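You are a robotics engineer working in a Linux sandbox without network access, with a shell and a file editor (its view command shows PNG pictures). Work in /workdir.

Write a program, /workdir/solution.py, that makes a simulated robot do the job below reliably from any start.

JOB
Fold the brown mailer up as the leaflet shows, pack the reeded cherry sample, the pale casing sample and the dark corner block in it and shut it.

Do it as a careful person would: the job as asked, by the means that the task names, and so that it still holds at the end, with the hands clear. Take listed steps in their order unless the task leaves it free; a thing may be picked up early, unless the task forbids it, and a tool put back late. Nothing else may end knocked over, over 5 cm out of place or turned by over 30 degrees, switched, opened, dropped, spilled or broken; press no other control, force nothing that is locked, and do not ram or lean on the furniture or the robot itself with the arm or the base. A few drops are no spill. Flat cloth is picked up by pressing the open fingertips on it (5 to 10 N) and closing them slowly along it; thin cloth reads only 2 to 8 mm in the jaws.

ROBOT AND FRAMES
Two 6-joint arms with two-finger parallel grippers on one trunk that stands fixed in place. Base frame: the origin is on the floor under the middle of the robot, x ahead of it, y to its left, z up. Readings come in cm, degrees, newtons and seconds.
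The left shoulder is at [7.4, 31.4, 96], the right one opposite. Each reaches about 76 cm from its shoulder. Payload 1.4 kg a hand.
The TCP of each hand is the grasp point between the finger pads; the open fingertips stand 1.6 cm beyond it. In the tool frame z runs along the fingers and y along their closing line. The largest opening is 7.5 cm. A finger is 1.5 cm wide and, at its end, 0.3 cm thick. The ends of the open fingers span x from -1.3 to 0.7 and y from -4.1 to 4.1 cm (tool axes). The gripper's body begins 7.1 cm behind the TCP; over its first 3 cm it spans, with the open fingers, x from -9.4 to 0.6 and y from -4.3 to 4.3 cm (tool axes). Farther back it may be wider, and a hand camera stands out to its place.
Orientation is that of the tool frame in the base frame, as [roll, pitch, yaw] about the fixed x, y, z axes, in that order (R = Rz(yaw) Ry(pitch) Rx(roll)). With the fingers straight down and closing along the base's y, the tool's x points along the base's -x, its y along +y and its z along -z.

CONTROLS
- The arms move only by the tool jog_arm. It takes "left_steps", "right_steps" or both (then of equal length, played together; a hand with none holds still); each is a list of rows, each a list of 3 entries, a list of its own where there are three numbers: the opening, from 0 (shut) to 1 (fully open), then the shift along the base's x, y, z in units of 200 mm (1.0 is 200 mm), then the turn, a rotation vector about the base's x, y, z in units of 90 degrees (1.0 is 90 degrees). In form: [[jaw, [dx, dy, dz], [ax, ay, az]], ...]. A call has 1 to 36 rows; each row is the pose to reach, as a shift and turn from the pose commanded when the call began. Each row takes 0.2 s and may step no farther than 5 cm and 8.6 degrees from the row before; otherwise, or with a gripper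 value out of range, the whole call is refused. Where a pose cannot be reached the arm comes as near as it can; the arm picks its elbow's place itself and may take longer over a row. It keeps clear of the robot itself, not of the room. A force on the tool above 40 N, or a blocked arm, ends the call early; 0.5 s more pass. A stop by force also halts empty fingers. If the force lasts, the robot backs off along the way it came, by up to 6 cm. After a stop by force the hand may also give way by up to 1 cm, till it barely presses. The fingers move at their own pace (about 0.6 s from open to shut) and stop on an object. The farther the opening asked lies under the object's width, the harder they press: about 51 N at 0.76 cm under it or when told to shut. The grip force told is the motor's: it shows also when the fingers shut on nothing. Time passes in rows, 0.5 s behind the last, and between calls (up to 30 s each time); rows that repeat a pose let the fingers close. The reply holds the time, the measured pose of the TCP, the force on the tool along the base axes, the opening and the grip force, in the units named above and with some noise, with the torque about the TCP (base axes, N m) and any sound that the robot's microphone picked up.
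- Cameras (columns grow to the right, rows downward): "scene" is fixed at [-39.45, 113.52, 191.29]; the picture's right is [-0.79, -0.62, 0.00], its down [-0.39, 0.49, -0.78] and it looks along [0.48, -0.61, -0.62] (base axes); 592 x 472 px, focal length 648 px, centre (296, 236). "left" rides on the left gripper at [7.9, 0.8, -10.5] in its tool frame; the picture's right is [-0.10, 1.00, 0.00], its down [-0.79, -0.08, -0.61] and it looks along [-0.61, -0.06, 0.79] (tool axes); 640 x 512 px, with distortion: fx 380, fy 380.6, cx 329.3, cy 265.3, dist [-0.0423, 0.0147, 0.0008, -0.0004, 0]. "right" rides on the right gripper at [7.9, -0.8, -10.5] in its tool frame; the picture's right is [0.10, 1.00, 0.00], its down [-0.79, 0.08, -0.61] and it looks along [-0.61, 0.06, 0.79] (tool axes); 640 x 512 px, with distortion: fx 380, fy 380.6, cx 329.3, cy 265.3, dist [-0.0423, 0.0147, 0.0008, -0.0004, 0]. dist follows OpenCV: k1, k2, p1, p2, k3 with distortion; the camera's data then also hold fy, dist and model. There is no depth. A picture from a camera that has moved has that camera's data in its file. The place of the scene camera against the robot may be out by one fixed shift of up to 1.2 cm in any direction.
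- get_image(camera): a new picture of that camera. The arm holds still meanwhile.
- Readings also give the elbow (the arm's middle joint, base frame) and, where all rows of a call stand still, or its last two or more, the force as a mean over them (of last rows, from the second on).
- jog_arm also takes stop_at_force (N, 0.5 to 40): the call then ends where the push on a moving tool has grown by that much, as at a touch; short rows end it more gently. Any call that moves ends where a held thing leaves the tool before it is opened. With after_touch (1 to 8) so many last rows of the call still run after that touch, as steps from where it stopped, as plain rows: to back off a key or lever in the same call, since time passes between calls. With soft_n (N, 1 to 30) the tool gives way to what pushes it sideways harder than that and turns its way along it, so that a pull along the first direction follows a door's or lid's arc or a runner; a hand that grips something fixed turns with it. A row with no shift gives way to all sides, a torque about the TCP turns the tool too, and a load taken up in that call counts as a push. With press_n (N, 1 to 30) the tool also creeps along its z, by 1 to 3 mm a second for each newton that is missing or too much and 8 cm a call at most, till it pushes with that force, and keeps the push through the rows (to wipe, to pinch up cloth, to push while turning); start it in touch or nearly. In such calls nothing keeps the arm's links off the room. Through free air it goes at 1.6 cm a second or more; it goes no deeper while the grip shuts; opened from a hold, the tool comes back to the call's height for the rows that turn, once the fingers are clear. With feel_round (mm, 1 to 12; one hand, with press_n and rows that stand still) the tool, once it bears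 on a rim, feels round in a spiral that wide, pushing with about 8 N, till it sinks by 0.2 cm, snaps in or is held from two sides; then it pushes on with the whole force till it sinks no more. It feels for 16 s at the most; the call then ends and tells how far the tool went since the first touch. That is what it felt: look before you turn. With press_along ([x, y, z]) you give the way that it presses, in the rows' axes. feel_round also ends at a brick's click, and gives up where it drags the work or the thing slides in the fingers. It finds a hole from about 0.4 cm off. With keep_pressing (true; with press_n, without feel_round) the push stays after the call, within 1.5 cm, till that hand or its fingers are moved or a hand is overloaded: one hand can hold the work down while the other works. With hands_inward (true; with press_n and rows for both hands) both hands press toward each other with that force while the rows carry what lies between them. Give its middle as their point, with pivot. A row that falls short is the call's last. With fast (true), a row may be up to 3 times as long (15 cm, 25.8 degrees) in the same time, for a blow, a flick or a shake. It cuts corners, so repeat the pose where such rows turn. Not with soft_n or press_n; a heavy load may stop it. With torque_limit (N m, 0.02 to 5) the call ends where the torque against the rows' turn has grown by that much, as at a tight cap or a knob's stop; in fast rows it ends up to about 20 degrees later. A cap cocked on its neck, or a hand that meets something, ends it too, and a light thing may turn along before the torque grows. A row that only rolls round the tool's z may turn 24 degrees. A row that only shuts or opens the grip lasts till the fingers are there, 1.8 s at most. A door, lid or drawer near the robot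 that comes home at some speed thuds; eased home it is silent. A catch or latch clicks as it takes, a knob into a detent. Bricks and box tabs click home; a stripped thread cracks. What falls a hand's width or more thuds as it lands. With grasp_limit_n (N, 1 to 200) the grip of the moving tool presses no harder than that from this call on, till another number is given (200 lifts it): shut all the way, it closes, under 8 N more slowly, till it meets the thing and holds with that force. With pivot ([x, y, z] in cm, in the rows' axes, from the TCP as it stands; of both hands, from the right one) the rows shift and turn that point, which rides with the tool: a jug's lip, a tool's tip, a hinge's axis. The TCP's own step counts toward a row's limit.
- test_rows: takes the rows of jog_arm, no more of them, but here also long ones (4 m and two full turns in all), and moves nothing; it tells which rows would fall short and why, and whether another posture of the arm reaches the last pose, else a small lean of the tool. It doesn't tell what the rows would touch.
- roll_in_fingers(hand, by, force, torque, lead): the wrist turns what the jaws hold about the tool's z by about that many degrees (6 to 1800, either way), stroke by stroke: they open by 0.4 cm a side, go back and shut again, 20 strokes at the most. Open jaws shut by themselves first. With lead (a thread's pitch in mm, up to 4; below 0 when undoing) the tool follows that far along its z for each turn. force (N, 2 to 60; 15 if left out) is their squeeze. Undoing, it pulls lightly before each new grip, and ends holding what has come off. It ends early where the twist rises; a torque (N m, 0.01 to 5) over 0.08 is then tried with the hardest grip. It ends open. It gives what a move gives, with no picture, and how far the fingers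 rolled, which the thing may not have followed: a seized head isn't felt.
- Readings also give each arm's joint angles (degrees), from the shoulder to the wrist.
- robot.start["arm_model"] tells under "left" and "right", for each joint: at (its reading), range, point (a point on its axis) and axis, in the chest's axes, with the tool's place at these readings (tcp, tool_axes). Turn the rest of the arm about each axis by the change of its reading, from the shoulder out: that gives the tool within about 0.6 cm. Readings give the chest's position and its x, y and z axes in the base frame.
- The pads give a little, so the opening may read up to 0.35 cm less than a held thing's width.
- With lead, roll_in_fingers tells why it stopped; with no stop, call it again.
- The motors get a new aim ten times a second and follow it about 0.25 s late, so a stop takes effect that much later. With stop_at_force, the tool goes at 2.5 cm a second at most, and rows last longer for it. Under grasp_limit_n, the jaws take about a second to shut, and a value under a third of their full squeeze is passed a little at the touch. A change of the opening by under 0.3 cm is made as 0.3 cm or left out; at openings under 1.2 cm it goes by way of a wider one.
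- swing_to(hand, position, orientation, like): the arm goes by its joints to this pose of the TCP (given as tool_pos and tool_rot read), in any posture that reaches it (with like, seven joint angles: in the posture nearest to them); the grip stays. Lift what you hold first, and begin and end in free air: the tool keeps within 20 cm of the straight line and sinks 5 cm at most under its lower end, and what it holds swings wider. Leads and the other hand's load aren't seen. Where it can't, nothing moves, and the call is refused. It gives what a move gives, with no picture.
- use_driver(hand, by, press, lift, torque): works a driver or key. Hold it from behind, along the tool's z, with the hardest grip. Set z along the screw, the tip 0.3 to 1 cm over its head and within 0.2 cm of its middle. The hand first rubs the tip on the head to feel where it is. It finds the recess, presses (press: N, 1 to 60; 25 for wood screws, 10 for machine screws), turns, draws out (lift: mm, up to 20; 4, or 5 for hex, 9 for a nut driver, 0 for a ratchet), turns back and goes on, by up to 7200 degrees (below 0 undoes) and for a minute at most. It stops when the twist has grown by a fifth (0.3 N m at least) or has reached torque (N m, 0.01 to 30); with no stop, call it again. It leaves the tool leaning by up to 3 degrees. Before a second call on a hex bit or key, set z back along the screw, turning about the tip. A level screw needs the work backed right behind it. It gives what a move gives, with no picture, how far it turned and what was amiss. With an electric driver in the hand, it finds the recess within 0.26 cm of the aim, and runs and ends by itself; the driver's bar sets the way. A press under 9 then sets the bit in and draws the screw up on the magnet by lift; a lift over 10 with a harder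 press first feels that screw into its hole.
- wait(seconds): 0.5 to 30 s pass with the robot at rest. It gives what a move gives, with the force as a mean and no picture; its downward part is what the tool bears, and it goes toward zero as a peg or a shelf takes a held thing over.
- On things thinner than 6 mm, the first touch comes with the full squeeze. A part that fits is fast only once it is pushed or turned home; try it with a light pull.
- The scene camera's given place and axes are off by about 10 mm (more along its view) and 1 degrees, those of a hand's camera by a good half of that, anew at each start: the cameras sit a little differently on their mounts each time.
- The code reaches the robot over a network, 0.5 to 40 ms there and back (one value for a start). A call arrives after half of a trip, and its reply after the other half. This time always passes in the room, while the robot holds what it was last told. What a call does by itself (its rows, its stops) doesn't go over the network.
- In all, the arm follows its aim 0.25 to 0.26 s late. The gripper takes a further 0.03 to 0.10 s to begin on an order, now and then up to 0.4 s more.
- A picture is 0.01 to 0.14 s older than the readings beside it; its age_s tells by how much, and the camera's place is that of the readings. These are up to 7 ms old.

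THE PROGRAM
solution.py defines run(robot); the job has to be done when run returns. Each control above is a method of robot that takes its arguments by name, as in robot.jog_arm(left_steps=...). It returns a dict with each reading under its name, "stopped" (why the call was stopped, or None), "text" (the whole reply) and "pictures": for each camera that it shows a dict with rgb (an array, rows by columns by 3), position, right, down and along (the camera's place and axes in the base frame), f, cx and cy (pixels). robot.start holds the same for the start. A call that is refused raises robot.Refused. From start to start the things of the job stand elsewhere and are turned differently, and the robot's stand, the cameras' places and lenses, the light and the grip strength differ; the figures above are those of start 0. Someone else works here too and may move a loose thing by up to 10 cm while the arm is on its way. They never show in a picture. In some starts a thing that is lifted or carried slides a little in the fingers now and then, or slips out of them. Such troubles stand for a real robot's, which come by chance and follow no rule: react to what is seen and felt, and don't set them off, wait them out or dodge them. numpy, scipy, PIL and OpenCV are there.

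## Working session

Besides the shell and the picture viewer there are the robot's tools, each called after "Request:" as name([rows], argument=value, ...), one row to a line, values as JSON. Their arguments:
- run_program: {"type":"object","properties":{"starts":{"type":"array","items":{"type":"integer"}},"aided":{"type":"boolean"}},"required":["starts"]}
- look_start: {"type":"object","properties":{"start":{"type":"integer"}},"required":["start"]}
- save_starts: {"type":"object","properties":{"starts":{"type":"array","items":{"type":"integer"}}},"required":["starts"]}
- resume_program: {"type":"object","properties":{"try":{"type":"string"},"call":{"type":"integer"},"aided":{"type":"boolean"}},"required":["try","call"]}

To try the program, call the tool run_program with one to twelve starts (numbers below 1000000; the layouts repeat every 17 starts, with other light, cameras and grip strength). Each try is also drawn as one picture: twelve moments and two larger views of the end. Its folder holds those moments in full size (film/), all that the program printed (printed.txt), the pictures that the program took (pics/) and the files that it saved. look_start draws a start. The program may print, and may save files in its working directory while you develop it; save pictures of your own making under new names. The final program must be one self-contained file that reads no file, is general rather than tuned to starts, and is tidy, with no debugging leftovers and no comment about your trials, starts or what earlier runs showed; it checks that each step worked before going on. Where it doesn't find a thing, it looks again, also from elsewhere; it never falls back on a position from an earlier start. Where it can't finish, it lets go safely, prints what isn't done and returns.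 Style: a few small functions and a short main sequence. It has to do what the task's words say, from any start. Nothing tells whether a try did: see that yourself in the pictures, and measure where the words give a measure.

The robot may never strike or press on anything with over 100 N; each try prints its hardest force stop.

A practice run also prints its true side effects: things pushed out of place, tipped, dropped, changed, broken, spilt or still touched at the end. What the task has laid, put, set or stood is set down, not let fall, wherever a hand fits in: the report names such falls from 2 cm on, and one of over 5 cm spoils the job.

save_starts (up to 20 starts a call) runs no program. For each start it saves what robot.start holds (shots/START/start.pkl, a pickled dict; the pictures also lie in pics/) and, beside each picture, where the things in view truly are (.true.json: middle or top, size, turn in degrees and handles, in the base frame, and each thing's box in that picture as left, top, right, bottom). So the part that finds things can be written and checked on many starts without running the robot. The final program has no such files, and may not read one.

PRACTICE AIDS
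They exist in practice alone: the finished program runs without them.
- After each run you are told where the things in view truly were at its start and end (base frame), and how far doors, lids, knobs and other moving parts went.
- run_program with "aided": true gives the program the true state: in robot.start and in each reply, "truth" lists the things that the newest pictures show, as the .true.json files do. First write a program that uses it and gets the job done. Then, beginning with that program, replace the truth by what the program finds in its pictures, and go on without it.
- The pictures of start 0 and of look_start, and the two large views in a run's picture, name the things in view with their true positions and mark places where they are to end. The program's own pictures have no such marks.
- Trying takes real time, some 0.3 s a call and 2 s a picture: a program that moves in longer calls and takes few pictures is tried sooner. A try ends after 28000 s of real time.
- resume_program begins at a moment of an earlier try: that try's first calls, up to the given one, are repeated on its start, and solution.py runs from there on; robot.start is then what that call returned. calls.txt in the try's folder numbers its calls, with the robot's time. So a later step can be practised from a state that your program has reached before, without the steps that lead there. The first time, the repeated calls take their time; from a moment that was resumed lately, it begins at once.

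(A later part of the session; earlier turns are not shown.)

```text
truly, parts that move: brown mailer right front ear turns from 90 (shut) to 0 (open) degrees: -0 at the start, -0 to 144.4 on the way, 89.5 at the end; brown mailer right outer wall turns from 90 (shut) to 0 (open) degrees: -0 at the start, -0 to 90.4 on the way, 89.6 at the end; brown mailer right wall top turns from 90 (shut) to 0 (open) degrees: 0 at the start, -0.2 to 148.2 on the way, 86.6 at the end; brown mailer front wall turns from 90 (shut) to 0 (open) degrees: 0 at the start, -0.8 to 90.3 on the way, 89.4 at the end; brown mailer right inner wall turns from 90 (shut) to 0 (open) degrees: 0 at the start, 0 to 109.5 on the way, 92.7 at the end; brown mailer right back ear turns from 90 (shut) to 0 (open) degrees: 0 at the start, -78.3 to 158.3 on the way, 89.5 at the end; brown mailer back wall turns from 90 (shut) to 0 (open) degrees: -0 at the start, -0 to 161.1 on the way, 90.9 at the end; brown mailer left front ear turns from 90 (shut) to 0 (open) degrees: -0 at the start, -0 to 147.6 on the way, 89.5 at the end
survey 32; make_room 142; fold_back_wall 197; fold_front_wall 204; fold_right_side 291; fold_left_side 369; pack_samples 484; fold_wings 537; close_box 613; real 1855 sim 1078

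start 54: the program ran to its end; ended at 1034 s after 570 calls; force stops 0; side effects: none; picture: runs/119_start54/film.png
truly, at the start (base frame, cm): brown mailer middle [42.0, -12.2, 74.1], turned 154.0 degrees; reeded cherry sample middle [28.2, 23.0, 74.9], turned -88.0 degrees; brown mailer inside top [41.8, -12.6, 74.3], turned 154.0 degrees; pale casing sample middle [51.6, 15.7, 74.9], turned -150.0 degrees; dark corner block middle [40.3, -45.6, 74.9], turned -129.0 degrees; brown mailer lid middle [34.3, -27.9, 74.1], turned to -0.0 degrees (shut 90.0, open 0.0); brown mailer right lid wing middle [24.4, -23.1, 74.1], turned to 0.0 degrees (shut 90.0, open 0.0); brown mailer back wall middle [38.1, -20.1, 74.1], turned to -0.0 degrees (shut 90.0, open 0.0); brown mailer right back ear middle [27.4, -14.8, 74.1], turned to 0.0 degrees (shut 90.0, open 0.0); brown mailer right front ear middle [35.0, 0.8, 74.1], turned to -0.0 degrees (shut 90.0, open 0.0); brown mailer tuck flap middle [30.7, -35.3, 74.1], turned to -0.0 degrees (shut 90.0, open 0.0); brown mailer right inner wall middle [24.1, -3.5, 74.1], turned to -0.0 degrees (shut 90.0, open 0.0); brown mailer right wall top middle [27.1, -5.0, 74.1], turned to -0.0 degrees (shut 90.0, open 0.0); brown mailer left lid wing middle [44.2, -32.8, 74.1], turned to 0.0 degrees (shut 90.0, open 0.0); brown mailer right outer wall middle [30.3, -6.5, 74.1], turned to -0.0 degrees (shut 90.0, open 0.0); brown mailer left back ear middle [49.0, -25.3, 74.1], turned to 0.0 degrees (shut 90.0, open 0.0)
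truly, at the end (base frame, cm): brown mailer middle [41.8, 0.4, 74.1], turned -83.0 degrees; reeded cherry sample middle [41.6, 5.4, 75.2], turned -84.0 degrees; brown mailer inside top [42.2, 0.5, 74.3], turned -83.0 degrees; pale casing sample middle [42.8, -4.3, 75.2], turned -85.0 degrees; dark corner block middle [42.1, 0.5, 75.2], turned -84.0 degrees; brown mailer left wall top middle [40.7, 9.9, 80.4], turned to 90.7 degrees (shut 90.0, open 0.0); brown mailer left outer wall middle [40.7, 10.2, 77.3], turned to 89.6 degrees (shut 90.0, open 0.0); brown mailer right wall top middle [43.0, -9.0, 80.4], turned to 91.1 degrees (shut 90.0, open 0.0); brown mailer left lid wing middle [40.9, 9.1, 77.9], turned to 89.0 degrees (shut 90.0, open 0.0); brown mailer right outer wall middle [43.0, -9.4, 77.3], turned to 89.6 degrees (shut 90.0, open 0.0); brown mailer right inner wall middle [42.9, -8.7, 77.3], turned to 88.3 degrees (shut 90.0, open 0.0); brown mailer right lid wing middle [43.0, -8.2, 77.9], turned to 89.4 degrees (shut 90.0, open 0.0); brown mailer right back ear middle [46.0, -8.7, 77.1], turned to 89.5 degrees (shut 90.0, open 0.0); brown mailer lid middle [41.9, 0.4, 80.2], turned to 91.5 degrees (shut 90.0, open 0.0); brown mailer front wall middle [36.2, -0.3, 77.3], turned to 89.4 degrees (shut 90.0, open 0.0); brown mailer tuck flap middle [36.5, -0.2, 77.2], turned to 88.1 degrees (shut 90.0, open 0.0)
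truly, parts that move: brown mailer lid turns from 90 (shut) to 0 (open) degrees: -0 at the start, -6.8 to 91.5 on the way, 91.5 at the end; brown mailer right lid wing turns from 90 (shut) to 0 (open) degrees: 0 at the start, 0 to 157.2 on the way, 89.4 at the end; brown mailer back wall turns from 90 (shut) to 0 (open) degrees: -0 at the start, -0.1 to 161.3 on the way, 90.9 at the end; brown mailer right back ear turns from 90 (shut) to 0 (open) degrees: 0 at the start, -78.7 to 153.2 on the way, 89.5 at the end; brown mailer right front ear turns from 90 (shut) to 0 (open) degrees: -0 at the start, -0.1 to 141.5 on the way, 89.5 at the end; brown mailer tuck flap turns from 90 (shut) to 0 (open) degrees: -0 at the start, -0 to 122.8 on the way, 88.1 at the end; brown mailer right inner wall turns from 90 (shut) to 0 (open) degrees: -0 at the start, -0 to 110.2 on the way, 88.3 at the end; brown mailer right wall top turns from 90 (shut) to 0 (open) degrees: -0 at the start, -0 to 146.6 on the way, 91.1 at the end
survey 32; make_room 160; fold_back_wall 214; fold_front_wall 225; fold_right_side 307; fold_left_side 379; pack_samples 461; fold_wings 504; close_box 570; real 1841 sim 1034

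start 55: the program ran to its end; ended at 1019 s after 571 calls; force stops 0; side effects: none; picture: runs/119_start55/film.png
truly, at the start (base frame, cm): brown mailer middle [43.0, -5.0, 74.1], turned -115.0 degrees; reeded cherry sample middle [41.1, 24.8, 74.9], turned 68.0 degrees; brown mailer inside top [43.4, -5.2, 74.3], turned -115.0 degrees; pale casing sample middle [52.0, 25.3, 74.9], turned -81.0 degrees; dark corner block middle [42.9, -31.6, 74.9], turned -100.0 degrees; brown mailer right front ear middle [30.1, -12.2, 74.1], turned to -0.0 degrees (shut 90.0, open 0.0); brown mailer front wall middle [35.1, -1.3, 74.1], turned to 0.0 degrees (shut 90.0, open 0.0); brown mailer right outer wall middle [37.5, -16.8, 74.1], turned to -0.0 degrees (shut 90.0, open 0.0); brown mailer right wall top middle [36.0, -19.9, 74.1], turned to 0.0 degrees (shut 90.0, open 0.0); brown mailer right inner wall middle [34.5, -23.0, 74.1], turned to 0.0 degrees (shut 90.0, open 0.0); brown mailer right back ear middle [45.7, -19.6, 74.1], turned to 0.0 degrees (shut 90.0, open 0.0); brown mailer left front ear middle [40.3, 9.5, 74.1], turned to -0.0 degrees (shut 90.0, open 0.0); brown mailer back wall middle [51.0, -8.8, 74.1], turned to -0.0 degrees (shut 90.0, open 0.0); brown mailer left outer wall middle [48.6, 6.7, 74.1], turned to -0.0 degrees (shut 90.0, open 0.0); brown mailer left wall top middle [50.1, 9.9, 74.1], turned to 0.0 degrees (shut 90.0, open 0.0); brown mailer right lid wing middle [54.1, -22.5, 74.1], turned to 0.0 degrees (shut 90.0, open 0.0)
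truly, at the end (base frame, cm): brown mailer middle [41.4, 0.1, 74.1], turned -82.0 degrees; reeded cherry sample middle [41.2, 5.1, 75.2], turned 95.0 degrees; brown mailer inside top [41.8, 0.2, 74.3], turned -82.0 degrees; pale casing sample middle [41.9, -4.4, 75.2], turned -87.0 degrees; dark corner block middle [41.8, 0.4, 75.2], turned -86.0 degrees; brown mailer left wall top middle [40.1, 9.6, 80.5], turned to 87.5 degrees (shut 90.0, open 0.0); brown mailer left outer wall middle [40.1, 9.9, 77.3], turned to 89.6 degrees (shut 90.0, open 0.0); brown mailer right wall top middle [42.7, -9.3, 80.4], turned to 91.4 degrees (shut 90.0, open 0.0); brown mailer left inner wall middle [40.2, 9.2, 77.4], turned to 91.9 degrees (shut 90.0, open 0.0); brown mailer left lid wing middle [40.4, 8.8, 77.9], turned to 89.1 degrees (shut 90.0, open 0.0); brown mailer right outer wall middle [42.7, -9.6, 77.3], turned to 89.6 degrees (shut 90.0, open 0.0); brown mailer right inner wall middle [42.6, -8.9, 77.3], turned to 87.9 degrees (shut 90.0, open 0.0); brown mailer right lid wing middle [42.7, -8.5, 77.9], turned to 89.0 degrees (shut 90.0, open 0.0); brown mailer right back ear middle [45.8, -8.9, 77.1], turned to 89.5 degrees (shut 90.0, open 0.0); brown mailer front wall middle [35.8, -0.6, 77.3], turned to 89.4 degrees (shut 90.0, open 0.0); brown mailer lid middle [41.5, 0.1, 80.2], turned to 91.5 degrees (shut 90.0, open 0.0)
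truly, parts that move: brown mailer right front ear turns from 90 (shut) to 0 (open) degrees: -0 at the start, -0 to 139.7 on the way, 89.5 at the end; brown mailer front wall turns from 90 (shut) to 0 (open) degrees: 0 at the start, -1.4 to 90.2 on the way, 89.4 at the end; brown mailer right outer wall turns from 90 (shut) to 0 (open) degrees: -0 at the start, -0.1 to 90.4 on the way, 89.6 at the end; brown mailer right wall top turns from 90 (shut) to 0 (open) degrees: 0 at the start, -0.3 to 148.5 on the way, 91.4 at the end; brown mailer right inner wall turns from 90 (shut) to 0 (open) degrees: 0 at the start, 0 to 106.4 on the way, 87.9 at the end; brown mailer right back ear turns from 90 (shut) to 0 (open) degrees: 0 at the start, -77.6 to 144.4 on the way, 89.5 at the end; brown mailer left front ear turns from 90 (shut) to 0 (open) degrees: -0 at the start, -0.6 to 147.8 on the way, 89.5 at the end; brown mailer back wall turns from 90 (shut) to 0 (open) degrees: -0 at the start, -0.1 to 160.8 on the way, 90.9 at the end
survey 32; make_room 136; fold_back_wall 184; fold_front_wall 193; fold_right_side 287; fold_left_side 371; pack_samples 463; fold_wings 511; close_box 571; real 1827 sim 1019

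start 56: the program ran to its end; ended at 1027 s after 555 calls; force stops 0; side effects: none; picture: runs/119_start56/film.png
truly, at the start (base frame, cm): brown mailer middle [54.5, -15.2, 74.1], turned 93.0 degrees; reeded cherry sample middle [40.3, 6.7, 74.9], turned -103.0 degrees; brown mailer inside top [54.1, -15.2, 74.3], turned 93.0 degrees; pale casing sample middle [60.2, 31.0, 74.9], turned -46.0 degrees; dark corner block middle [49.0, -43.4, 74.9], turned 59.0 degrees; brown mailer tuck flap middle [28.8, -16.7, 74.1], turned to -0.0 degrees (shut 90.0, open 0.0); brown mailer left lid wing middle [37.7, -27.2, 74.1], turned to 0.0 degrees (shut 90.0, open 0.0); brown mailer lid middle [37.1, -16.2, 74.1], turned to -0.0 degrees (shut 90.0, open 0.0); brown mailer back wall middle [45.7, -15.7, 74.1], turned to -0.0 degrees (shut 90.0, open 0.0); brown mailer left back ear middle [46.5, -27.7, 74.1], turned to 0.0 degrees (shut 90.0, open 0.0); brown mailer right lid wing middle [36.4, -5.2, 74.1], turned to 0.0 degrees (shut 90.0, open 0.0); brown mailer right back ear middle [45.2, -3.7, 74.1], turned to 0.0 degrees (shut 90.0, open 0.0); brown mailer left outer wall middle [55.3, -28.2, 74.1], turned to -0.0 degrees (shut 90.0, open 0.0); brown mailer left wall top middle [55.4, -31.7, 74.1], turned to 0.0 degrees (shut 90.0, open 0.0); brown mailer left inner wall middle [55.6, -35.1, 74.1], turned to 0.0 degrees (shut 90.0, open 0.0); brown mailer right outer wall middle [53.8, -2.2, 74.1], turned to -0.0 degrees (shut 90.0, open 0.0)
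truly, at the end (base frame, cm): brown mailer middle [42.5, 0.6, 74.1], turned -84.0 degrees; reeded cherry sample middle [42.6, 5.8, 75.2], turned -86.0 degrees; brown mailer inside top [42.9, 0.7, 74.3], turned -84.0 degrees; pale casing sample middle [43.4, -3.8, 75.2], turned -87.0 degrees; dark corner block middle [42.6, 0.9, 75.2], turned 93.0 degrees; brown mailer left wall top middle [41.5, 10.1, 80.4], turned to 90.7 degrees (shut 90.0, open 0.0); brown mailer left outer wall middle [41.4, 10.4, 77.3], turned to 89.6 degrees (shut 90.0, open 0.0); brown mailer left lid wing middle [41.7, 9.3, 77.9], turned to 89.0 degrees (shut 90.0, open 0.0); brown mailer right wall top middle [43.5, -8.8, 80.4], turned to 91.0 degrees (shut 90.0, open 0.0); brown mailer right outer wall middle [43.6, -9.2, 77.3], turned to 89.6 degrees (shut 90.0, open 0.0); brown mailer right inner wall middle [43.5, -8.4, 77.3], turned to 88.4 degrees (shut 90.0, open 0.0); brown mailer right lid wing middle [43.6, -7.9, 77.9], turned to 93.3 degrees (shut 90.0, open 0.0); brown mailer right back ear middle [46.6, -8.5, 77.1], turned to 89.5 degrees (shut 90.0, open 0.0); brown mailer lid middle [42.6, 0.6, 80.2], turned to 91.5 degrees (shut 90.0, open 0.0); brown mailer front wall middle [36.9, 0.0, 77.3], turned to 89.4 degrees (shut 90.0, open 0.0); brown mailer tuck flap middle [37.2, 0.1, 77.2], turned to 88.1 degrees (shut 90.0, open 0.0)
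truly, parts that move: brown mailer tuck flap turns from 90 (shut) to 0 (open) degrees: -0 at the start, -1.5 to 119.8 on the way, 88.1 at the end; brown mailer left lid wing turns from 90 (shut) to 0 (open) degrees: 0 at the start, 0 to 148.8 on the way, 89 at the end; brown mailer lid turns from 90 (shut) to 0 (open) degrees: -0 at the start, -6 to 91.5 on the way, 91.5 at the end; brown mailer back wall turns from 90 (shut) to 0 (open) degrees: -0 at the start, -0.1 to 160.9 on the way, 90.9 at the end; brown mailer left back ear turns from 90 (shut) to 0 (open) degrees: 0 at the start, -77.9 to 142.4 on the way, 89.5 at the end; brown mailer right lid wing turns from 90 (shut) to 0 (open) degrees: 0 at the start, 0 to 158.2 on the way, 93.3 at the end; brown mailer right back ear turns from 90 (shut) to 0 (open) degrees: 0 at the start, -77.9 to 144 on the way, 89.5 at the end; brown mailer left outer wall turns from 90 (shut) to 0 (open) degrees: -0 at the start, -0.7 to 90.4 on the way, 89.6 at the end
survey 28; make_room 134; fold_back_wall 191; fold_front_wall 199; fold_right_side 287; fold_left_side 370; pack_samples 454; fold_wings 498; close_box 555; real 1815 sim 1027

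start 57: the program ran to its end; ended at 997 s after 530 calls; force stops 0; side effects: none; picture: runs/119_start57/film.png
truly, at the start (base frame, cm): brown mailer middle [34.3, -20.4, 74.1], turned -116.0 degrees; reeded cherry sample middle [32.5, 3.9, 74.9], turned -111.0 degrees; brown mailer inside top [34.7, -20.6, 74.3], turned -116.0 degrees; pale casing sample middle [48.5, 20.6, 74.9], turned -34.0 degrees; dark corner block middle [30.6, -58.8, 74.9], turned -52.0 degrees; brown mailer left front ear middle [31.7, -5.8, 74.1], turned to -0.0 degrees (shut 90.0, open 0.0); brown mailer right back ear middle [36.9, -34.9, 74.1], turned to 0.0 degrees (shut 90.0, open 0.0); brown mailer right wall top middle [27.2, -35.2, 74.1], turned to 0.0 degrees (shut 90.0, open 0.0); brown mailer right inner wall middle [25.7, -38.3, 74.1], turned to 0.0 degrees (shut 90.0, open 0.0); brown mailer right lid wing middle [45.3, -37.9, 74.1], turned to 0.0 degrees (shut 90.0, open 0.0); brown mailer right outer wall middle [28.7, -32.1, 74.1], turned to -0.0 degrees (shut 90.0, open 0.0); brown mailer front wall middle [26.4, -16.6, 74.1], turned to 0.0 degrees (shut 90.0, open 0.0); brown mailer left outer wall middle [40.0, -8.7, 74.1], turned to -0.0 degrees (shut 90.0, open 0.0); brown mailer left wall top middle [41.5, -5.5, 74.1], turned to 0.0 degrees (shut 90.0, open 0.0); brown mailer left inner wall middle [43.0, -2.4, 74.1], turned to 0.0 degrees (shut 90.0, open 0.0); brown mailer back wall middle [42.3, -24.2, 74.1], turned to -0.0 degrees (shut 90.0, open 0.0)
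truly, at the end (base frame, cm): brown mailer middle [42.2, 1.1, 74.1], turned -80.0 degrees; reeded cherry sample middle [42.2, 6.1, 75.2], turned -81.0 degrees; brown mailer inside top [42.6, 1.1, 74.3], turned -80.0 degrees; pale casing sample middle [43.0, -3.3, 75.2], turned -81.0 degrees; dark corner block middle [42.2, 1.4, 75.2], turned 8.0 degrees; brown mailer left wall top middle [40.6, 10.4, 80.4], turned to 91.0 degrees (shut 90.0, open 0.0); brown mailer left outer wall middle [40.5, 10.8, 77.3], turned to 89.6 degrees (shut 90.0, open 0.0); brown mailer left inner wall middle [40.7, 10.1, 77.3], turned to 88.3 degrees (shut 90.0, open 0.0); brown mailer left lid wing middle [40.9, 9.7, 77.9], turned to 89.4 degrees (shut 90.0, open 0.0); brown mailer right wall top middle [43.8, -8.3, 80.5], turned to 90.3 degrees (shut 90.0, open 0.0); brown mailer right outer wall middle [43.9, -8.7, 77.3], turned to 89.6 degrees (shut 90.0, open 0.0); brown mailer right inner wall middle [43.8, -8.0, 77.3], turned to 89.0 degrees (shut 90.0, open 0.0); brown mailer right lid wing middle [43.8, -7.5, 77.9], turned to 89.0 degrees (shut 90.0, open 0.0); brown mailer right back ear middle [46.9, -7.8, 77.1], turned to 89.5 degrees (shut 90.0, open 0.0); brown mailer lid middle [42.3, 1.1, 80.2], turned to 91.5 degrees (shut 90.0, open 0.0); brown mailer front wall middle [36.6, 0.1, 77.3], turned to 89.4 degrees (shut 90.0, open 0.0)
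truly, parts that move: brown mailer left front ear turns from 90 (shut) to 0 (open) degrees: -0 at the start, -1.1 to 146.5 on the way, 89.5 at the end; brown mailer right back ear turns from 90 (shut) to 0 (open) degrees: 0 at the start, -78.6 to 147.1 on the way, 89.5 at the end; brown mailer right wall top turns from 90 (shut) to 0 (open) degrees: 0 at the start, -0.3 to 147.2 on the way, 90.3 at the end; brown mailer right inner wall turns from 90 (shut) to 0 (open) degrees: 0 at the start, 0 to 108.6 on the way, 89 at the end; brown mailer right lid wing turns from 90 (shut) to 0 (open) degrees: 0 at the start, 0 to 150.4 on the way, 89 at the end; brown mailer right outer wall turns from 90 (shut) to 0 (open) degrees: -0 at the start, -0.1 to 90.4 on the way, 89.6 at the end; brown mailer front wall turns from 90 (shut) to 0 (open) degrees: 0 at the start, -1 to 90.9 on the way, 89.4 at the end; brown mailer left outer wall turns from 90 (shut) to 0 (open) degrees: -0 at the start, -0.4 to 90.4 on the way, 89.6 at the end
survey 32; make_room 126; fold_back_wall 171; fold_front_wall 179; fold_right_side 270; fold_left_side 351; pack_samples 433; fold_wings 474; close_box 530; real 1706 sim 997

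start 58: the program ran to its end; ended at 1009 s after 544 calls; force stops 0; side effects: none; picture: runs/119_start58/film.png
truly, at the start (base frame, cm): brown mailer middle [33.4, -26.9, 74.1], turned 76.0 degrees; reeded cherry sample middle [41.4, 9.1, 74.9], turned 55.0 degrees; brown mailer inside top [33.0, -26.8, 74.3], turned 76.0 degrees; pale casing sample middle [40.8, 23.7, 74.9], turned -86.0 degrees; dark corner block middle [49.0, -46.8, 74.9], turned -77.0 degrees; brown mailer front wall middle [41.9, -29.0, 74.1], turned to 0.0 degrees (shut 90.0, open 0.0); brown mailer left front ear middle [38.9, -40.6, 74.1], turned to -0.0 degrees (shut 90.0, open 0.0); brown mailer left outer wall middle [30.3, -39.5, 74.1], turned to -0.0 degrees (shut 90.0, open 0.0); brown mailer right back ear middle [27.9, -13.2, 74.1], turned to 0.0 degrees (shut 90.0, open 0.0); brown mailer right inner wall middle [38.2, -7.6, 74.1], turned to 0.0 degrees (shut 90.0, open 0.0); brown mailer right lid wing middle [19.1, -12.0, 74.1], turned to 0.0 degrees (shut 90.0, open 0.0); brown mailer right wall top middle [37.4, -10.9, 74.1], turned to 0.0 degrees (shut 90.0, open 0.0); brown mailer back wall middle [24.9, -24.8, 74.1], turned to -0.0 degrees (shut 90.0, open 0.0); brown mailer left wall top middle [29.4, -42.9, 74.1], turned to 0.0 degrees (shut 90.0, open 0.0); brown mailer right front ear middle [44.7, -17.4, 74.1], turned to -0.0 degrees (shut 90.0, open 0.0); brown mailer right outer wall middle [36.6, -14.3, 74.1], turned to -0.0 degrees (shut 90.0, open 0.0)
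truly, at the end (base frame, cm): brown mailer middle [43.1, 1.6, 74.1], turned -82.0 degrees; reeded cherry sample middle [42.7, 6.6, 75.2], turned 96.0 degrees; brown mailer inside top [43.5, 1.7, 74.3], turned -82.0 degrees; pale casing sample middle [44.5, -3.0, 75.2], turned -82.0 degrees; dark corner block middle [43.3, 1.7, 75.2], turned -82.0 degrees; brown mailer left wall top middle [41.8, 11.0, 80.4], turned to 90.6 degrees (shut 90.0, open 0.0); brown mailer left outer wall middle [41.8, 11.4, 77.3], turned to 89.6 degrees (shut 90.0, open 0.0); brown mailer left lid wing middle [42.0, 10.3, 77.9], turned to 89.0 degrees (shut 90.0, open 0.0); brown mailer right wall top middle [44.4, -7.8, 80.5], turned to 88.9 degrees (shut 90.0, open 0.0); brown mailer right outer wall middle [44.4, -8.2, 77.3], turned to 89.6 degrees (shut 90.0, open 0.0); brown mailer right inner wall middle [44.3, -7.5, 77.4], turned to 90.4 degrees (shut 90.0, open 0.0); brown mailer right lid wing middle [44.4, -7.0, 77.9], turned to 89.1 degrees (shut 90.0, open 0.0); brown mailer right back ear middle [47.5, -7.4, 77.1], turned to 89.5 degrees (shut 90.0, open 0.0); brown mailer lid middle [43.2, 1.6, 80.2], turned to 91.5 degrees (shut 90.0, open 0.0); brown mailer front wall middle [37.5, 0.8, 77.3], turned to 89.4 degrees (shut 90.0, open 0.0); brown mailer tuck flap middle [37.8, 0.9, 77.2], turned to 88.1 degrees (shut 90.0, open 0.0)
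truly, parts that move: brown mailer front wall turns from 90 (shut) to 0 (open) degrees: 0 at the start, -1.3 to 90.2 on the way, 89.4 at the end; brown mailer left front ear turns from 90 (shut) to 0 (open) degrees: -0 at the start, -0 to 146.5 on the way, 89.5 at the end; brown mailer left outer wall turns from 90 (shut) to 0 (open) degrees: -0 at the start, -0.3 to 90.4 on the way, 89.6 at the end; brown mailer right back ear turns from 90 (shut) to 0 (open) degrees: 0 at the start, -78.7 to 150.8 on the way, 89.5 at the end; brown mailer right inner wall turns from 90 (shut) to 0 (open) degrees: 0 at the start, 0 to 105.8 on the way, 90.4 at the end; brown mailer right lid wing turns from 90 (shut) to 0 (open) degrees: 0 at the start, 0 to 148.6 on the way, 89.1 at the end; brown mailer right wall top turns from 90 (shut) to 0 (open) degrees: 0 at the start, -0.2 to 149.9 on the way, 88.9 at the end; brown mailer back wall turns from 90 (shut) to 0 (open) degrees: -0 at the start, -0.1 to 161.2 on the way, 90.9 at the end
survey 32; make_room 140; fold_back_wall 194; fold_front_wall 203; fold_right_side 292; fold_left_side 371; pack_samples 445; fold_wings 488; close_box 544; real 1750 sim 1009

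start 59: the program ran to its end; ended at 1037 s after 559 calls; force stops 0; side effects: none; picture: runs/119_start59/film.png
truly, at the start (base frame, cm): brown mailer middle [41.1, -7.6, 74.1], turned -83.0 degrees; reeded cherry sample middle [37.9, 36.7, 74.9], turned -58.0 degrees; brown mailer inside top [41.5, -7.6, 74.3], turned -83.0 degrees; pale casing sample middle [55.8, 23.9, 74.9], turned -18.0 degrees; dark corner block middle [40.2, -39.2, 74.9], turned 109.0 degrees; brown mailer front wall middle [32.4, -8.7, 74.1], turned to -0.0 degrees (shut 90.0, open 0.0); brown mailer right front ear middle [34.0, -20.6, 74.1], turned to -0.0 degrees (shut 90.0, open 0.0); brown mailer right outer wall middle [42.7, -20.5, 74.1], turned to -0.0 degrees (shut 90.0, open 0.0); brown mailer right wall top middle [43.1, -24.0, 74.1], turned to 0.0 degrees (shut 90.0, open 0.0); brown mailer left front ear middle [31.0, 3.2, 74.1], turned to -0.0 degrees (shut 90.0, open 0.0); brown mailer right inner wall middle [43.6, -27.4, 74.1], turned to 0.0 degrees (shut 90.0, open 0.0); brown mailer back wall middle [49.8, -6.5, 74.1], turned to -0.0 degrees (shut 90.0, open 0.0); brown mailer left outer wall middle [39.5, 5.3, 74.1], turned to -0.0 degrees (shut 90.0, open 0.0); brown mailer right back ear middle [51.2, -18.4, 74.1], turned to 0.0 degrees (shut 90.0, open 0.0); brown mailer left wall top middle [39.0, 8.7, 74.1], turned to 0.0 degrees (shut 90.0, open 0.0); brown mailer left back ear middle [48.2, 5.4, 74.1], turned to 0.0 degrees (shut 90.0, open 0.0)
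truly, at the end (base frame, cm): brown mailer middle [43.4, 0.2, 74.1], turned -86.0 degrees; reeded cherry sample middle [42.8, 5.1, 75.2], turned -86.0 degrees; brown mailer inside top [43.8, 0.2, 74.3], turned -86.0 degrees; pale casing sample middle [43.5, -4.9, 75.2], turned -85.0 degrees; dark corner block middle [43.7, 0.2, 75.2], turned 94.0 degrees; brown mailer left wall top middle [42.7, 9.7, 80.5], turned to 88.8 degrees (shut 90.0, open 0.0); brown mailer right wall top middle [44.1, -9.3, 80.5], turned to 88.8 degrees (shut 90.0, open 0.0); brown mailer left outer wall middle [42.6, 10.0, 77.3], turned to 89.6 degrees (shut 90.0, open 0.0); brown mailer left lid wing middle [42.9, 8.9, 77.9], turned to 89.1 degrees (shut 90.0, open 0.0); brown mailer right outer wall middle [44.1, -9.6, 77.3], turned to 89.6 degrees (shut 90.0, open 0.0); brown mailer right inner wall middle [44.1, -8.9, 77.4], turned to 90.5 degrees (shut 90.0, open 0.0); brown mailer right lid wing middle [44.2, -8.5, 77.9], turned to 89.0 degrees (shut 90.0, open 0.0); brown mailer right back ear middle [47.2, -9.1, 77.1], turned to 89.5 degrees (shut 90.0, open 0.0); brown mailer lid middle [43.4, 0.2, 80.2], turned to 91.5 degrees (shut 90.0, open 0.0); brown mailer front wall middle [37.7, -0.2, 77.3], turned to 89.4 degrees (shut 90.0, open 0.0); brown mailer tuck flap middle [38.0, -0.2, 77.2], turned to 88.1 degrees (shut 90.0, open 0.0)
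truly, parts that move: brown mailer front wall turns from 90 (shut) to 0 (open) degrees: -0 at the start, -1.2 to 90.7 on the way, 89.4 at the end; brown mailer right front ear turns from 90 (shut) to 0 (open) degrees: -0 at the start, -0 to 142.8 on the way, 89.5 at the end; brown mailer right outer wall turns from 90 (shut) to 0 (open) degrees: -0 at the start, -0 to 90.4 on the way, 89.6 at the end; brown mailer right wall top turns from 90 (shut) to 0 (open) degrees: 0 at the start, -0.1 to 144.3 on the way, 88.8 at the end; brown mailer left front ear turns from 90 (shut) to 0 (open) degrees: -0 at the start, -0.5 to 148.7 on the way, 89.5 at the end; brown mailer right inner wall turns from 90 (shut) to 0 (open) degrees: 0 at the start, 0 to 107.7 on the way, 90.5 at the end; brown mailer back wall turns from 90 (shut) to 0 (open) degrees: -0 at the start, -0 to 160.7 on the way, 90.9 at the end; brown mailer left outer wall turns from 90 (shut) to 0 (open) degrees: -0 at the start, -0.2 to 90.4 on the way, 89.6 at the end
survey 32; make_room 130; fold_back_wall 181; fold_front_wall 189; fold_right_side 278; fold_left_side 356; pack_samples 462; fold_wings 502; close_box 559; real 1728 sim 1037

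start 60: the program ran to its end; ended at 999 s after 545 calls; force stops 0; side effects: none; picture: runs/119_start60/film.png
truly, at the start (base frame, cm): brown mailer middle [45.6, -16.9, 74.1], turned -66.0 degrees; reeded cherry sample middle [42.9, 19.2, 74.9], turned 103.0 degrees; brown mailer inside top [45.9, -16.8, 74.3], turned -66.0 degrees; pale casing sample middle [55.5, 11.4, 74.9], turned 20.0 degrees; dark corner block middle [52.6, -50.3, 74.9], turned -58.0 degrees; brown mailer front wall middle [37.5, -20.5, 74.1], turned to 0.0 degrees (shut 90.0, open 0.0); brown mailer left inner wall middle [37.5, 1.3, 74.1], turned to 0.0 degrees (shut 90.0, open 0.0); brown mailer right front ear middle [42.5, -31.4, 74.1], turned to -0.0 degrees (shut 90.0, open 0.0); brown mailer left wall top middle [38.9, -1.8, 74.1], turned to 0.0 degrees (shut 90.0, open 0.0); brown mailer left front ear middle [32.8, -9.5, 74.1], turned to -0.0 degrees (shut 90.0, open 0.0); brown mailer left outer wall middle [40.3, -5.0, 74.1], turned to -0.0 degrees (shut 90.0, open 0.0); brown mailer right outer wall middle [50.8, -28.8, 74.1], turned to -0.0 degrees (shut 90.0, open 0.0); brown mailer right wall top middle [52.2, -32.0, 74.1], turned to 0.0 degrees (shut 90.0, open 0.0); brown mailer back wall middle [53.6, -13.4, 74.1], turned to -0.0 degrees (shut 90.0, open 0.0); brown mailer right inner wall middle [53.6, -35.2, 74.1], turned to 0.0 degrees (shut 90.0, open 0.0); brown mailer left back ear middle [48.7, -2.5, 74.1], turned to 0.0 degrees (shut 90.0, open 0.0)
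truly, at the end (base frame, cm): brown mailer middle [44.2, 1.0, 74.1], turned -83.0 degrees; reeded cherry sample middle [44.0, 6.0, 75.2], turned 94.0 degrees; brown mailer inside top [44.6, 1.1, 74.3], turned -83.0 degrees; pale casing sample middle [44.9, -4.0, 75.2], turned 99.0 degrees; dark corner block middle [44.2, 1.1, 75.2], turned 6.0 degrees; brown mailer left wall top middle [43.1, 10.5, 80.4], turned to 90.9 degrees (shut 90.0, open 0.0); brown mailer left outer wall middle [43.0, 10.8, 77.3], turned to 89.6 degrees (shut 90.0, open 0.0); brown mailer left lid wing middle [43.3, 9.7, 77.9], turned to 89.8 degrees (shut 90.0, open 0.0); brown mailer right wall top middle [45.4, -8.4, 80.5], turned to 88.5 degrees (shut 90.0, open 0.0); brown mailer right outer wall middle [45.4, -8.8, 77.3], turned to 89.6 degrees (shut 90.0, open 0.0); brown mailer right inner wall middle [45.4, -8.1, 77.4], turned to 90.9 degrees (shut 90.0, open 0.0); brown mailer right lid wing middle [45.4, -7.5, 77.9], turned to 91.9 degrees (shut 90.0, open 0.0); brown mailer right back ear middle [48.5, -8.0, 77.1], turned to 89.5 degrees (shut 90.0, open 0.0); brown mailer lid middle [44.3, 1.0, 80.2], turned to 91.5 degrees (shut 90.0, open 0.0); brown mailer front wall middle [38.6, 0.3, 77.3], turned to 89.4 degrees (shut 90.0, open 0.0); brown mailer tuck flap middle [38.9, 0.4, 77.2], turned to 88.1 degrees (shut 90.0, open 0.0)
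truly, parts that move: brown mailer front wall turns from 90 (shut) to 0 (open) degrees: 0 at the start, -1.4 to 90.9 on the way, 89.4 at the end; brown mailer left inner wall turns from 90 (shut) to 0 (open) degrees: 0 at the start, 0 to 107.9 on the way, 88.4 at the end; brown mailer right front ear turns from 90 (shut) to 0 (open) degrees: -0 at the start, -0 to 142.5 on the way, 89.5 at the end; brown mailer left wall top turns from 90 (shut) to 0 (open) degrees: 0 at the start, -0.1 to 148.3 on the way, 90.9 at the end; brown mailer left front ear turns from 90 (shut) to 0 (open) degrees: -0 at the start, -0 to 147.2 on the way, 89.5 at the end; brown mailer left outer wall turns from 90 (shut) to 0 (open) degrees: -0 at the start, -0.3 to 90.4 on the way, 89.6 at the end; brown mailer right outer wall turns from 90 (shut) to 0 (open) degrees: -0 at the start, -0 to 90.4 on the way, 89.6 at the end; brown mailer right wall top turns from 90 (shut) to 0 (open) degrees: 0 at the start, -0.2 to 152.3 on the way, 88.5 at the end
survey 28; make_room 117; fold_back_wall 171; fold_front_wall 180; fold_right_side 267; fold_left_side 343; pack_samples 439; fold_wings 482; close_box 545; real 1772 sim 1000

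start 61: the program ran to its end; ended at 1184 s after 636 calls; force stops 0; side effects: none; picture: runs/119_start61/film.png
truly, at the start (base frame, cm): brown mailer middle [50.1, -8.3, 74.1], turned 170.0 degrees; reeded cherry sample middle [43.5, 29.8, 74.9], turned -92.0 degrees; brown mailer inside top [50.0, -8.7, 74.3], turned 170.0 degrees; pale casing sample middle [56.3, 30.6, 74.9], turned 62.0 degrees; dark corner block middle [63.2, -39.9, 74.9], turned -116.0 degrees; brown mailer right front ear middle [39.7, 2.2, 74.1], turned to -0.0 degrees (shut 90.0, open 0.0); brown mailer right back ear middle [36.8, -14.9, 74.1], turned to 0.0 degrees (shut 90.0, open 0.0); brown mailer right inner wall middle [30.5, -5.1, 74.1], turned to -0.0 degrees (shut 90.0, open 0.0); brown mailer right wall top middle [33.8, -5.6, 74.1], turned to -0.0 degrees (shut 90.0, open 0.0); brown mailer right lid wing middle [36.3, -23.8, 74.1], turned to 0.0 degrees (shut 90.0, open 0.0); brown mailer right outer wall middle [37.3, -6.2, 74.1], turned to -0.0 degrees (shut 90.0, open 0.0); brown mailer front wall middle [51.6, 0.3, 74.1], turned to 0.0 degrees (shut 90.0, open 0.0); brown mailer back wall middle [48.6, -17.0, 74.1], turned to -0.0 degrees (shut 90.0, open 0.0); brown mailer lid middle [47.2, -25.6, 74.1], turned to -0.0 degrees (shut 90.0, open 0.0); brown mailer tuck flap middle [45.9, -33.7, 74.1], turned to -0.0 degrees (shut 90.0, open 0.0); brown mailer left front ear middle [63.4, -1.8, 74.1], turned to -0.0 degrees (shut 90.0, open 0.0)
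truly, at the end (base frame, cm): brown mailer middle [42.9, 1.7, 74.1], turned -60.0 degrees; reeded cherry sample middle [41.1, 6.8, 75.2], turned -64.0 degrees; brown mailer inside top [43.3, 1.9, 74.3], turned -60.0 degrees; pale casing sample middle [45.9, -3.4, 75.2], turned 122.0 degrees; dark corner block middle [43.3, 1.9, 75.2], turned -64.0 degrees; brown mailer left wall top middle [38.2, 9.9, 80.5], turned to 89.0 degrees (shut 90.0, open 0.0); brown mailer left lid wing middle [38.3, 9.1, 81.8], turned to 90.2 degrees (shut 90.0, open 0.0); brown mailer left outer wall middle [38.0, 10.2, 77.3], turned to 89.6 degrees (shut 90.0, open 0.0); brown mailer lid middle [43.8, 2.2, 83.6], turned to 53.6 degrees (shut 90.0, open 0.0); brown mailer back wall middle [47.8, 4.4, 77.3], turned to 91.0 degrees (shut 90.0, open 0.0); brown mailer tuck flap middle [37.7, -1.3, 85.9], turned to 53.0 degrees (shut 90.0, open 0.0); brown mailer front wall middle [38.1, -1.1, 77.3], turned to 90.7 degrees (shut 90.0, open 0.0); brown mailer right lid wing middle [47.0, -6.0, 81.8], turned to 90.3 degrees (shut 90.0, open 0.0); brown mailer right wall top middle [47.7, -6.6, 80.4], turned to 91.1 degrees (shut 90.0, open 0.0); brown mailer right outer wall middle [47.8, -6.9, 77.3], turned to 89.6 degrees (shut 90.0, open 0.0)
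truly, parts that move: brown mailer right front ear turns from 90 (shut) to 0 (open) degrees: -0 at the start, -0 to 145.5 on the way, 89.5 at the end; brown mailer right back ear turns from 90 (shut) to 0 (open) degrees: 0 at the start, -78.9 to 149.4 on the way, 89.5 at the end; brown mailer right inner wall turns from 90 (shut) to 0 (open) degrees: -0 at the start, -0 to 103.8 on the way, 88.3 at the end; brown mailer right wall top turns from 90 (shut) to 0 (open) degrees: -0 at the start, -0.2 to 151.8 on the way, 91.1 at the end; brown mailer right lid wing turns from 90 (shut) to 0 (open) degrees: 0 at the start, 0 to 153.6 on the way, 90.3 at the end; brown mailer right outer wall turns from 90 (shut) to 0 (open) degrees: -0 at the start, -0.9 to 90.4 on the way, 89.6 at the end; brown mailer front wall turns from 90 (shut) to 0 (open) degrees: 0 at the start, -1.2 to 91.2 on the way, 90.7 at the end; brown mailer back wall turns from 90 (shut) to 0 (open) degrees: -0 at the start, -0.1 to 161.3 on the way, 91 at the end
survey 28; make_room 135; fold_back_wall 187; fold_front_wall 194; fold_right_side 279; fold_left_side 356; pack_samples 430; fold_wings 475; FAIL 636 Trouble('the tuck flap does not stay folded')
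real 1953 sim 1184

start 62: the program ran to its end; ended at 984 s after 540 calls; force stops 0; side effects: none; picture: runs/119_start62/film.png
truly, at the start (base frame, cm): brown mailer middle [51.9, 6.2, 74.1], turned 57.0 degrees; reeded cherry sample middle [67.4, 33.8, 74.9], turned 76.0 degrees; brown mailer inside top [51.6, 6.4, 74.3], turned 57.0 degrees; pale casing sample middle [45.7, 37.4, 74.9], turned -138.0 degrees; dark corner block middle [40.5, -46.7, 74.9], turned 129.0 degrees; brown mailer left inner wall middle [41.1, -10.5, 74.1], turned to 0.0 degrees (shut 90.0, open 0.0); brown mailer left wall top middle [43.0, -7.7, 74.1], turned to 0.0 degrees (shut 90.0, open 0.0); brown mailer left back ear middle [38.1, 0.8, 74.1], turned to 0.0 degrees (shut 90.0, open 0.0); brown mailer left outer wall middle [44.8, -4.7, 74.1], turned to -0.0 degrees (shut 90.0, open 0.0); brown mailer left lid wing middle [31.2, 6.4, 74.1], turned to 0.0 degrees (shut 90.0, open 0.0); brown mailer left front ear middle [52.7, -8.6, 74.1], turned to -0.0 degrees (shut 90.0, open 0.0); brown mailer back wall middle [44.5, 11.0, 74.1], turned to -0.0 degrees (shut 90.0, open 0.0); brown mailer lid middle [37.2, 15.7, 74.1], turned to -0.0 degrees (shut 90.0, open 0.0); brown mailer front wall middle [59.3, 1.4, 74.1], turned to 0.0 degrees (shut 90.0, open 0.0); brown mailer tuck flap middle [30.3, 20.2, 74.1], turned to -0.0 degrees (shut 90.0, open 0.0); brown mailer right lid wing middle [43.2, 24.9, 74.1], turned to 0.0 degrees (shut 90.0, open 0.0)
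truly, at the end (base frame, cm): brown mailer middle [43.1, 0.1, 74.1], turned -82.0 degrees; reeded cherry sample middle [43.0, 5.0, 75.2], turned 94.0 degrees; brown mailer inside top [43.4, 0.2, 74.3], turned -82.0 degrees; pale casing sample middle [43.7, -5.0, 75.2], turned -84.0 degrees; dark corner block middle [43.1, 0.0, 75.2], turned -173.0 degrees; brown mailer left wall top middle [41.8, 9.6, 80.4], turned to 91.4 degrees (shut 90.0, open 0.0); brown mailer right wall top middle [44.3, -9.3, 80.5], turned to 89.9 degrees (shut 90.0, open 0.0); brown mailer left outer wall middle [41.7, 9.9, 77.3], turned to 89.6 degrees (shut 90.0, open 0.0); brown mailer left inner wall middle [41.8, 9.2, 77.3], turned to 88.0 degrees (shut 90.0, open 0.0); brown mailer left lid wing middle [42.0, 8.8, 77.9], turned to 89.0 degrees (shut 90.0, open 0.0); brown mailer right outer wall middle [44.4, -9.6, 77.3], turned to 89.6 degrees (shut 90.0, open 0.0); brown mailer right inner wall middle [44.3, -8.9, 77.4], turned to 89.5 degrees (shut 90.0, open 0.0); brown mailer right lid wing middle [44.3, -8.5, 77.9], turned to 89.0 degrees (shut 90.0, open 0.0); brown mailer right back ear middle [47.4, -8.9, 77.1], turned to 89.5 degrees (shut 90.0, open 0.0); brown mailer front wall middle [37.4, -0.6, 77.3], turned to 89.3 degrees (shut 90.0, open 0.0); brown mailer tuck flap middle [37.7, -0.6, 77.2], turned to 88.1 degrees (shut 90.0, open 0.0)
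truly, parts that move: brown mailer left inner wall turns from 90 (shut) to 0 (open) degrees: 0 at the start, 0 to 104.1 on the way, 88 at the end; brown mailer left wall top turns from 90 (shut) to 0 (open) degrees: 0 at the start, -0.2 to 147.1 on the way, 91.4 at the end; brown mailer left back ear turns from 90 (shut) to 0 (open) degrees: 0 at the start, -78.2 to 139 on the way, 89.5 at the end; brown mailer left outer wall turns from 90 (shut) to 0 (open) degrees: -0 at the start, -0.4 to 90.4 on the way, 89.6 at the end; brown mailer left lid wing turns from 90 (shut) to 0 (open) degrees: 0 at the start, 0 to 144.5 on the way, 89 at the end; brown mailer left front ear turns from 90 (shut) to 0 (open) degrees: -0 at the start, -0.5 to 142.6 on the way, 89.5 at the end; brown mailer back wall turns from 90 (shut) to 0 (open) degrees: -0 at the start, -0 to 161 on the way, 90.9 at the end; brown mailer lid turns from 90 (shut) to 0 (open) degrees: -0 at the start, -6.2 to 91.5 on the way, 91.5 at the end
survey 30; make_room 112; fold_back_wall 157; fold_front_wall 166; fold_right_side 259; fold_left_side 339; pack_samples 428; fold_wings 477; close_box 540; real 1700 sim 984
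```

```bash
cd /workdir && cp dev/main.py dev/fallback_119.py && sed -n '/the lid/,$p' src/e_pack.py | head -230
```

```text
    out of the way of the lid's wing."""
    def at(out, z):
        return job.side(hand)([out, 0, z], tool(22, PACKING_LEAN))

    job.go(hand, at(16, 14), at(-4, 12), at(-7.3, 3.4), within=.3)
    job.go(hand, at(-8.9, 3.2), step=.5, within=.2)
    job.go(hand, at(-8.9, 1), at(-8.9, 1), at(-7.2, 1), at(-7.2, 1), at(-7.6, 3.2), step=.4)
    job.go(hand, at(-4, 12), at(16, 14), aloft(hand))


def pack_samples(job):
    for name in KINDS:
        pack(job, name)
    for hand in HANDS:
        slide_inward(job, hand)


# ---------------------------------------------------------------- the lid

SLANT_IN = tool(45, 0, -90)  # reaches in from the side, with the fingers closing across the lid


def lid_end(lid, tuck=0):
    """The frame on the tuck flap's crease, with z along the flap, at these folds."""
    return pose([0, HALF_DEPTH, 6.47], rot(X, lid)) @ pose([0, 0, 10.96], rot(X, tuck))


def on_lid(side, back=0, gap=0, down=0):
    """The fingers on both faces of the upright lid, or drawn back from there."""
    return side(vec(3.5, HALF_DEPTH, 15.4) + back * spoke(45), SLANT_IN, -down * Z, gap)


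def beside_lid(side):
    return side([20, 3, 25], tool(40, 5, -70), gap=5.2)


@retried('the lid could not be pinched')
def take_lid(job, hand):
    overlook(job, hand, 'lid')
    side = job.side(hand)
    job.go(hand, beside_lid(side), on_lid(side, 11, 5.2), within=.3)
    job.go(hand, on_lid(side, 0, 5.2), within=.2)
    job.hold(hand, *[on_lid(side, 0, gap) for gap in (3.75, 2.25, 1.1, 0, 0, 0)], on_lid(side, down=3))
    return pinches_card(job, hand) or leave_lid(job, side)


def leave_lid(job, side):
    job.holder = None
    job.go(side.hand, on_lid(side), *[on_lid(side, 0, 4.5)] * 3, on_lid(side, 11, 4.5), beside_lid(side))


@retried('the {} wing does not stay folded')
def fold_wing(job, hand):
    """A fingertip swings the lid's wing inward, far enough that it springs back to a right angle."""
    side = job.side(hand)

    def at(angle, radius=4.4, z=13, force=0):
        return side(vec(8.7, HALF_DEPTH, z) + rot(Z, -angle) @ [radius, .55, 0],
                    tool(np.interp(angle, [90, 150], [50, 55]), np.interp(angle, [0, 60, 150], [5, 15, 40])),
                    -force * vec(sin(angle), cos(angle), 0))

    job.go(hand, at(0, 14, 16), at(-15, 10), at(-25), within=.3)
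    for angles in range(0, 76, 15), (90, 105, 120), (135, 146):
        job.go(hand, *[at(angle, force=angle / 60) for angle in angles], step=1, within=.3, tries=2)
    job.wait(SET_TIME)
    job.relax(hand)
    job.go(hand, at(130, force=1), at(110), at(90), at(70), at(50, 10))
    return fold_of(job, hand, f'{hand} wing', 86, 'lid') > 70


def fold_wings(job):
    for hand, holder in ('right', 'left'), ('left', 'right'):
        take_lid(job, holder)
        overlook(job, hand, 'lid')
        fold_wing(job, hand)
        job.expect({}, T=STATION)
        job.go(holder, on_lid(job.side(holder)), step=.5, within=.2)
        leave_lid(job, job.side(holder))


def lid_folds(job, hand, *creases):
    """Looks at the box and measures its lid, wherever that has sprung to."""
    tuck = min(job.mailer.folds.get('tuck', 0), 55)
    return overlook(job, hand, 'lid', *creases, guesses=[{}] + [{'lid': lid, 'tuck': tuck} for lid in (55, 30, 0)])


@contextlib.contextmanager
def backed_up(job, out):
    """Keeps a left fingertip behind the back wall, so that the box neither slides nor tips."""
    lid_folds(job, 'left')
    side = job.side('left')
    *path, touch = [side([20, 8, 14], tool(45, 8)), side([13, 8.2, 8], tool(50, 4)),
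                    *[side([out, y, 5], tool(50, -3)) for y in (7.85, 6.45)]]
    job.go('left', *path, within=.3)
    job.hold('left', touch, step=.5, within=.15)
    try:
        yield
    finally:
        job.holder = None
        job.go('left', *path[::-1])


@retried('the tuck flap does not stay folded')
def crease_tuck(job):
    """The right hand pinches the tuck flap, sets the lid upright by it and pre-folds it."""
    def at(lid, tuck, back=0, gap=0, down=0):
        R = rot(X, min(lid + tuck, 60 if lid > 0 else 90))
        return side(apply(lid_end(lid, tuck), [3.5, 0, 3]) + back * R @ spoke(45), R @ SLANT_IN, -down * Z, gap)

    start = vec(*lid_folds(job, 'right', 'tuck'))
    side, pinched = job.side('right'), start * 60 / max(start.sum(), 60)
    job.go('right', beside_lid(side), at(*start, 7, 5.2), within=.3)
    job.go('right', at(*start, 0, 5.2), within=.2)
    gaps = 3.75, 2.25, 1.1, 0, 0, 0
    job.go('right', *[at(*folds, 0, gap) for folds, gap in zip(np.linspace(start, pinched, len(gaps)), gaps)])
    if not pinches_card(job, 'right'):
        return let_go(job, 'right')
    for stages in np.linspace(pinched, (-1, 60), 5)[1:], [(-6, 75), (-12, 90)], [(-15, 100), (-18, 107)]:
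        job.go('right', *[at(*folds, down=2) for folds in stages], step=1, turn=5, within=.3, tries=2)
    job.wait(SET_TIME)
    job.expect({'tuck': 58} if pinches_card(job, 'right') else {})
    job.relax('right')
    job.go('right', at(-15, 100), at(-10, 85), at(-5, 70), *[at(-3, 65, 0, 3)] * 3, at(-3, 65, 7, 3), step=1.5, turn=5)
    job.go('right', before_lid(side))
    lid, tuck = lid_folds(job, 'right', 'tuck')
    return lid < 12 and tuck > 45


def before_lid(side):
    return side([19, -2, 25], tool(35, 15, -50), gap=6)


def turned(lean):
    return rot(X, lean) @ tool(42, 0, -90)


def steer_tuck(job):
    """One finger folds the tuck flap down and the other closes on the lid, so that they hold the corner
    between them; then the hand turns with the lid and swings the flap in behind the front wall."""
    side, start = job.side('right'), max(round(job.mailer.folds['lid']), 0)

    def at(lid, tuck, gap=None, off=.2, force=0):
        place = apply(lid_end(lid, tuck), [0, off, 3.6])
        lean = min(lid - 12 + (115 - tuck) / 3, 46)
        gap = gap or (.2 - apply(inv(lid_end(lid)), place)[1]) / cos(lid - lean)
        return side(place, turned(lean), lid_end(lid)[:3, :3] @ [0, -force, (57 - tuck) / 22], gap, -pad(gap, -.5))

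    job.go('right', before_lid(side), side([11, 1, 24], tool(35, 10, -90), gap=6))
    job.go('right', at(start, 57, 6, 3), at(start, 57, 6, 1.2), within=.3)
    job.go('right', *[at(start + tuck / 20 - 3, tuck, 6) for tuck in (60, 75, 90, 103, 112)], step=.6, within=.25)
    job.go('right', *[at(start + 3, 115)] * 3)
    for lid in [*range(start + 16, 68, 13), 72]:
        job.go('right', at(lid, 115, force=.5 + lid / 50), step=.5, turn=3, within=.4, tries=2)
    job.relax('right')


def press_lid(job, tucked_in):
    side = job.side('right')

    def on_top(lid, gap=6, down=0, off=.2):
        return side(apply(lid_end(lid), [0, off, -2.46]), turned(15), -down * Z, gap, pad(gap, .5))

    if tucked_in:
        job.go('right', before_lid(side), on_top(72, 4.5, off=5))
    else:
        steer_tuck(job)
    job.expect({'lid': 90, 'tuck': 90})
    job.go('right', on_top(74, 4.5, 3), on_top(76, down=3), step=.4, turn=3)
    job.go('right', on_top(82, down=6), on_top(90, down=10), step=.4, within=.3, tries=2)
    job.wait(8)
    job.relax('right')
    job.go('right', on_top(88, down=3), on_top(80), on_top(80, off=6))


def lid_is_down(job):
    """Whether the lid's top, and not its tuck flap, shows just above the front wall."""
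    lid, = lid_folds(job, 'right')
    lines = [[(x, y, z) for x in range(-7, 8)] for y, z in ((-5.8, 4), (-5.3, 7.2), (0, 6.6))]
    wall, rim, top = np.median(job.picture.at(job.picture.light, apply(job.mailer.T, lines)), 1)
    return lid > 80 and abs(rim - top) < abs(rim - wall)


@retried('the lid does not stay shut')
def shut_lid(job):
    """Brings the tuck flap in and presses the lid down; with its flaps inside it stays there."""
    if not (tucked_in := job.mailer.folds['lid'] > 66):
        with backed_up(job, 7):
            crease_tuck(job)
    with backed_up(job, 3.5):
        press_lid(job, tucked_in)
    return lid_is_down(job)


def close_box(job):
    shut_lid(job)
    job.move({hand: [aloft(hand)] for hand in HANDS})


# ---------------------------------------------------------------- the job

STEPS = {
    'find the things': survey,
    'make room for folding': make_room,
    'fold the back wall': fold_back_wall,
    'fold the front wall': fold_front_wall,
    'fold and lock the right wall': fold_right_side,
    'fold and lock the left wall': fold_left_side,
    'pack the samples': pack_samples,
    "fold the lid's wings": fold_wings,
    'shut the lid': close_box,
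}


def run(robot):
    job = Job(robot)
    for number, step in enumerate(STEPS.values()):
        try:
            step(job)
        except Exception as trouble:
            for hand in HANDS:
                with contextlib.suppress(Trouble):
                    let_go(job, hand)
            return print(f'Gave up: {trouble}. Not done: {", ".join(list(STEPS)[number:])}.')
    print('The mailer is folded, packed and shut.')
```

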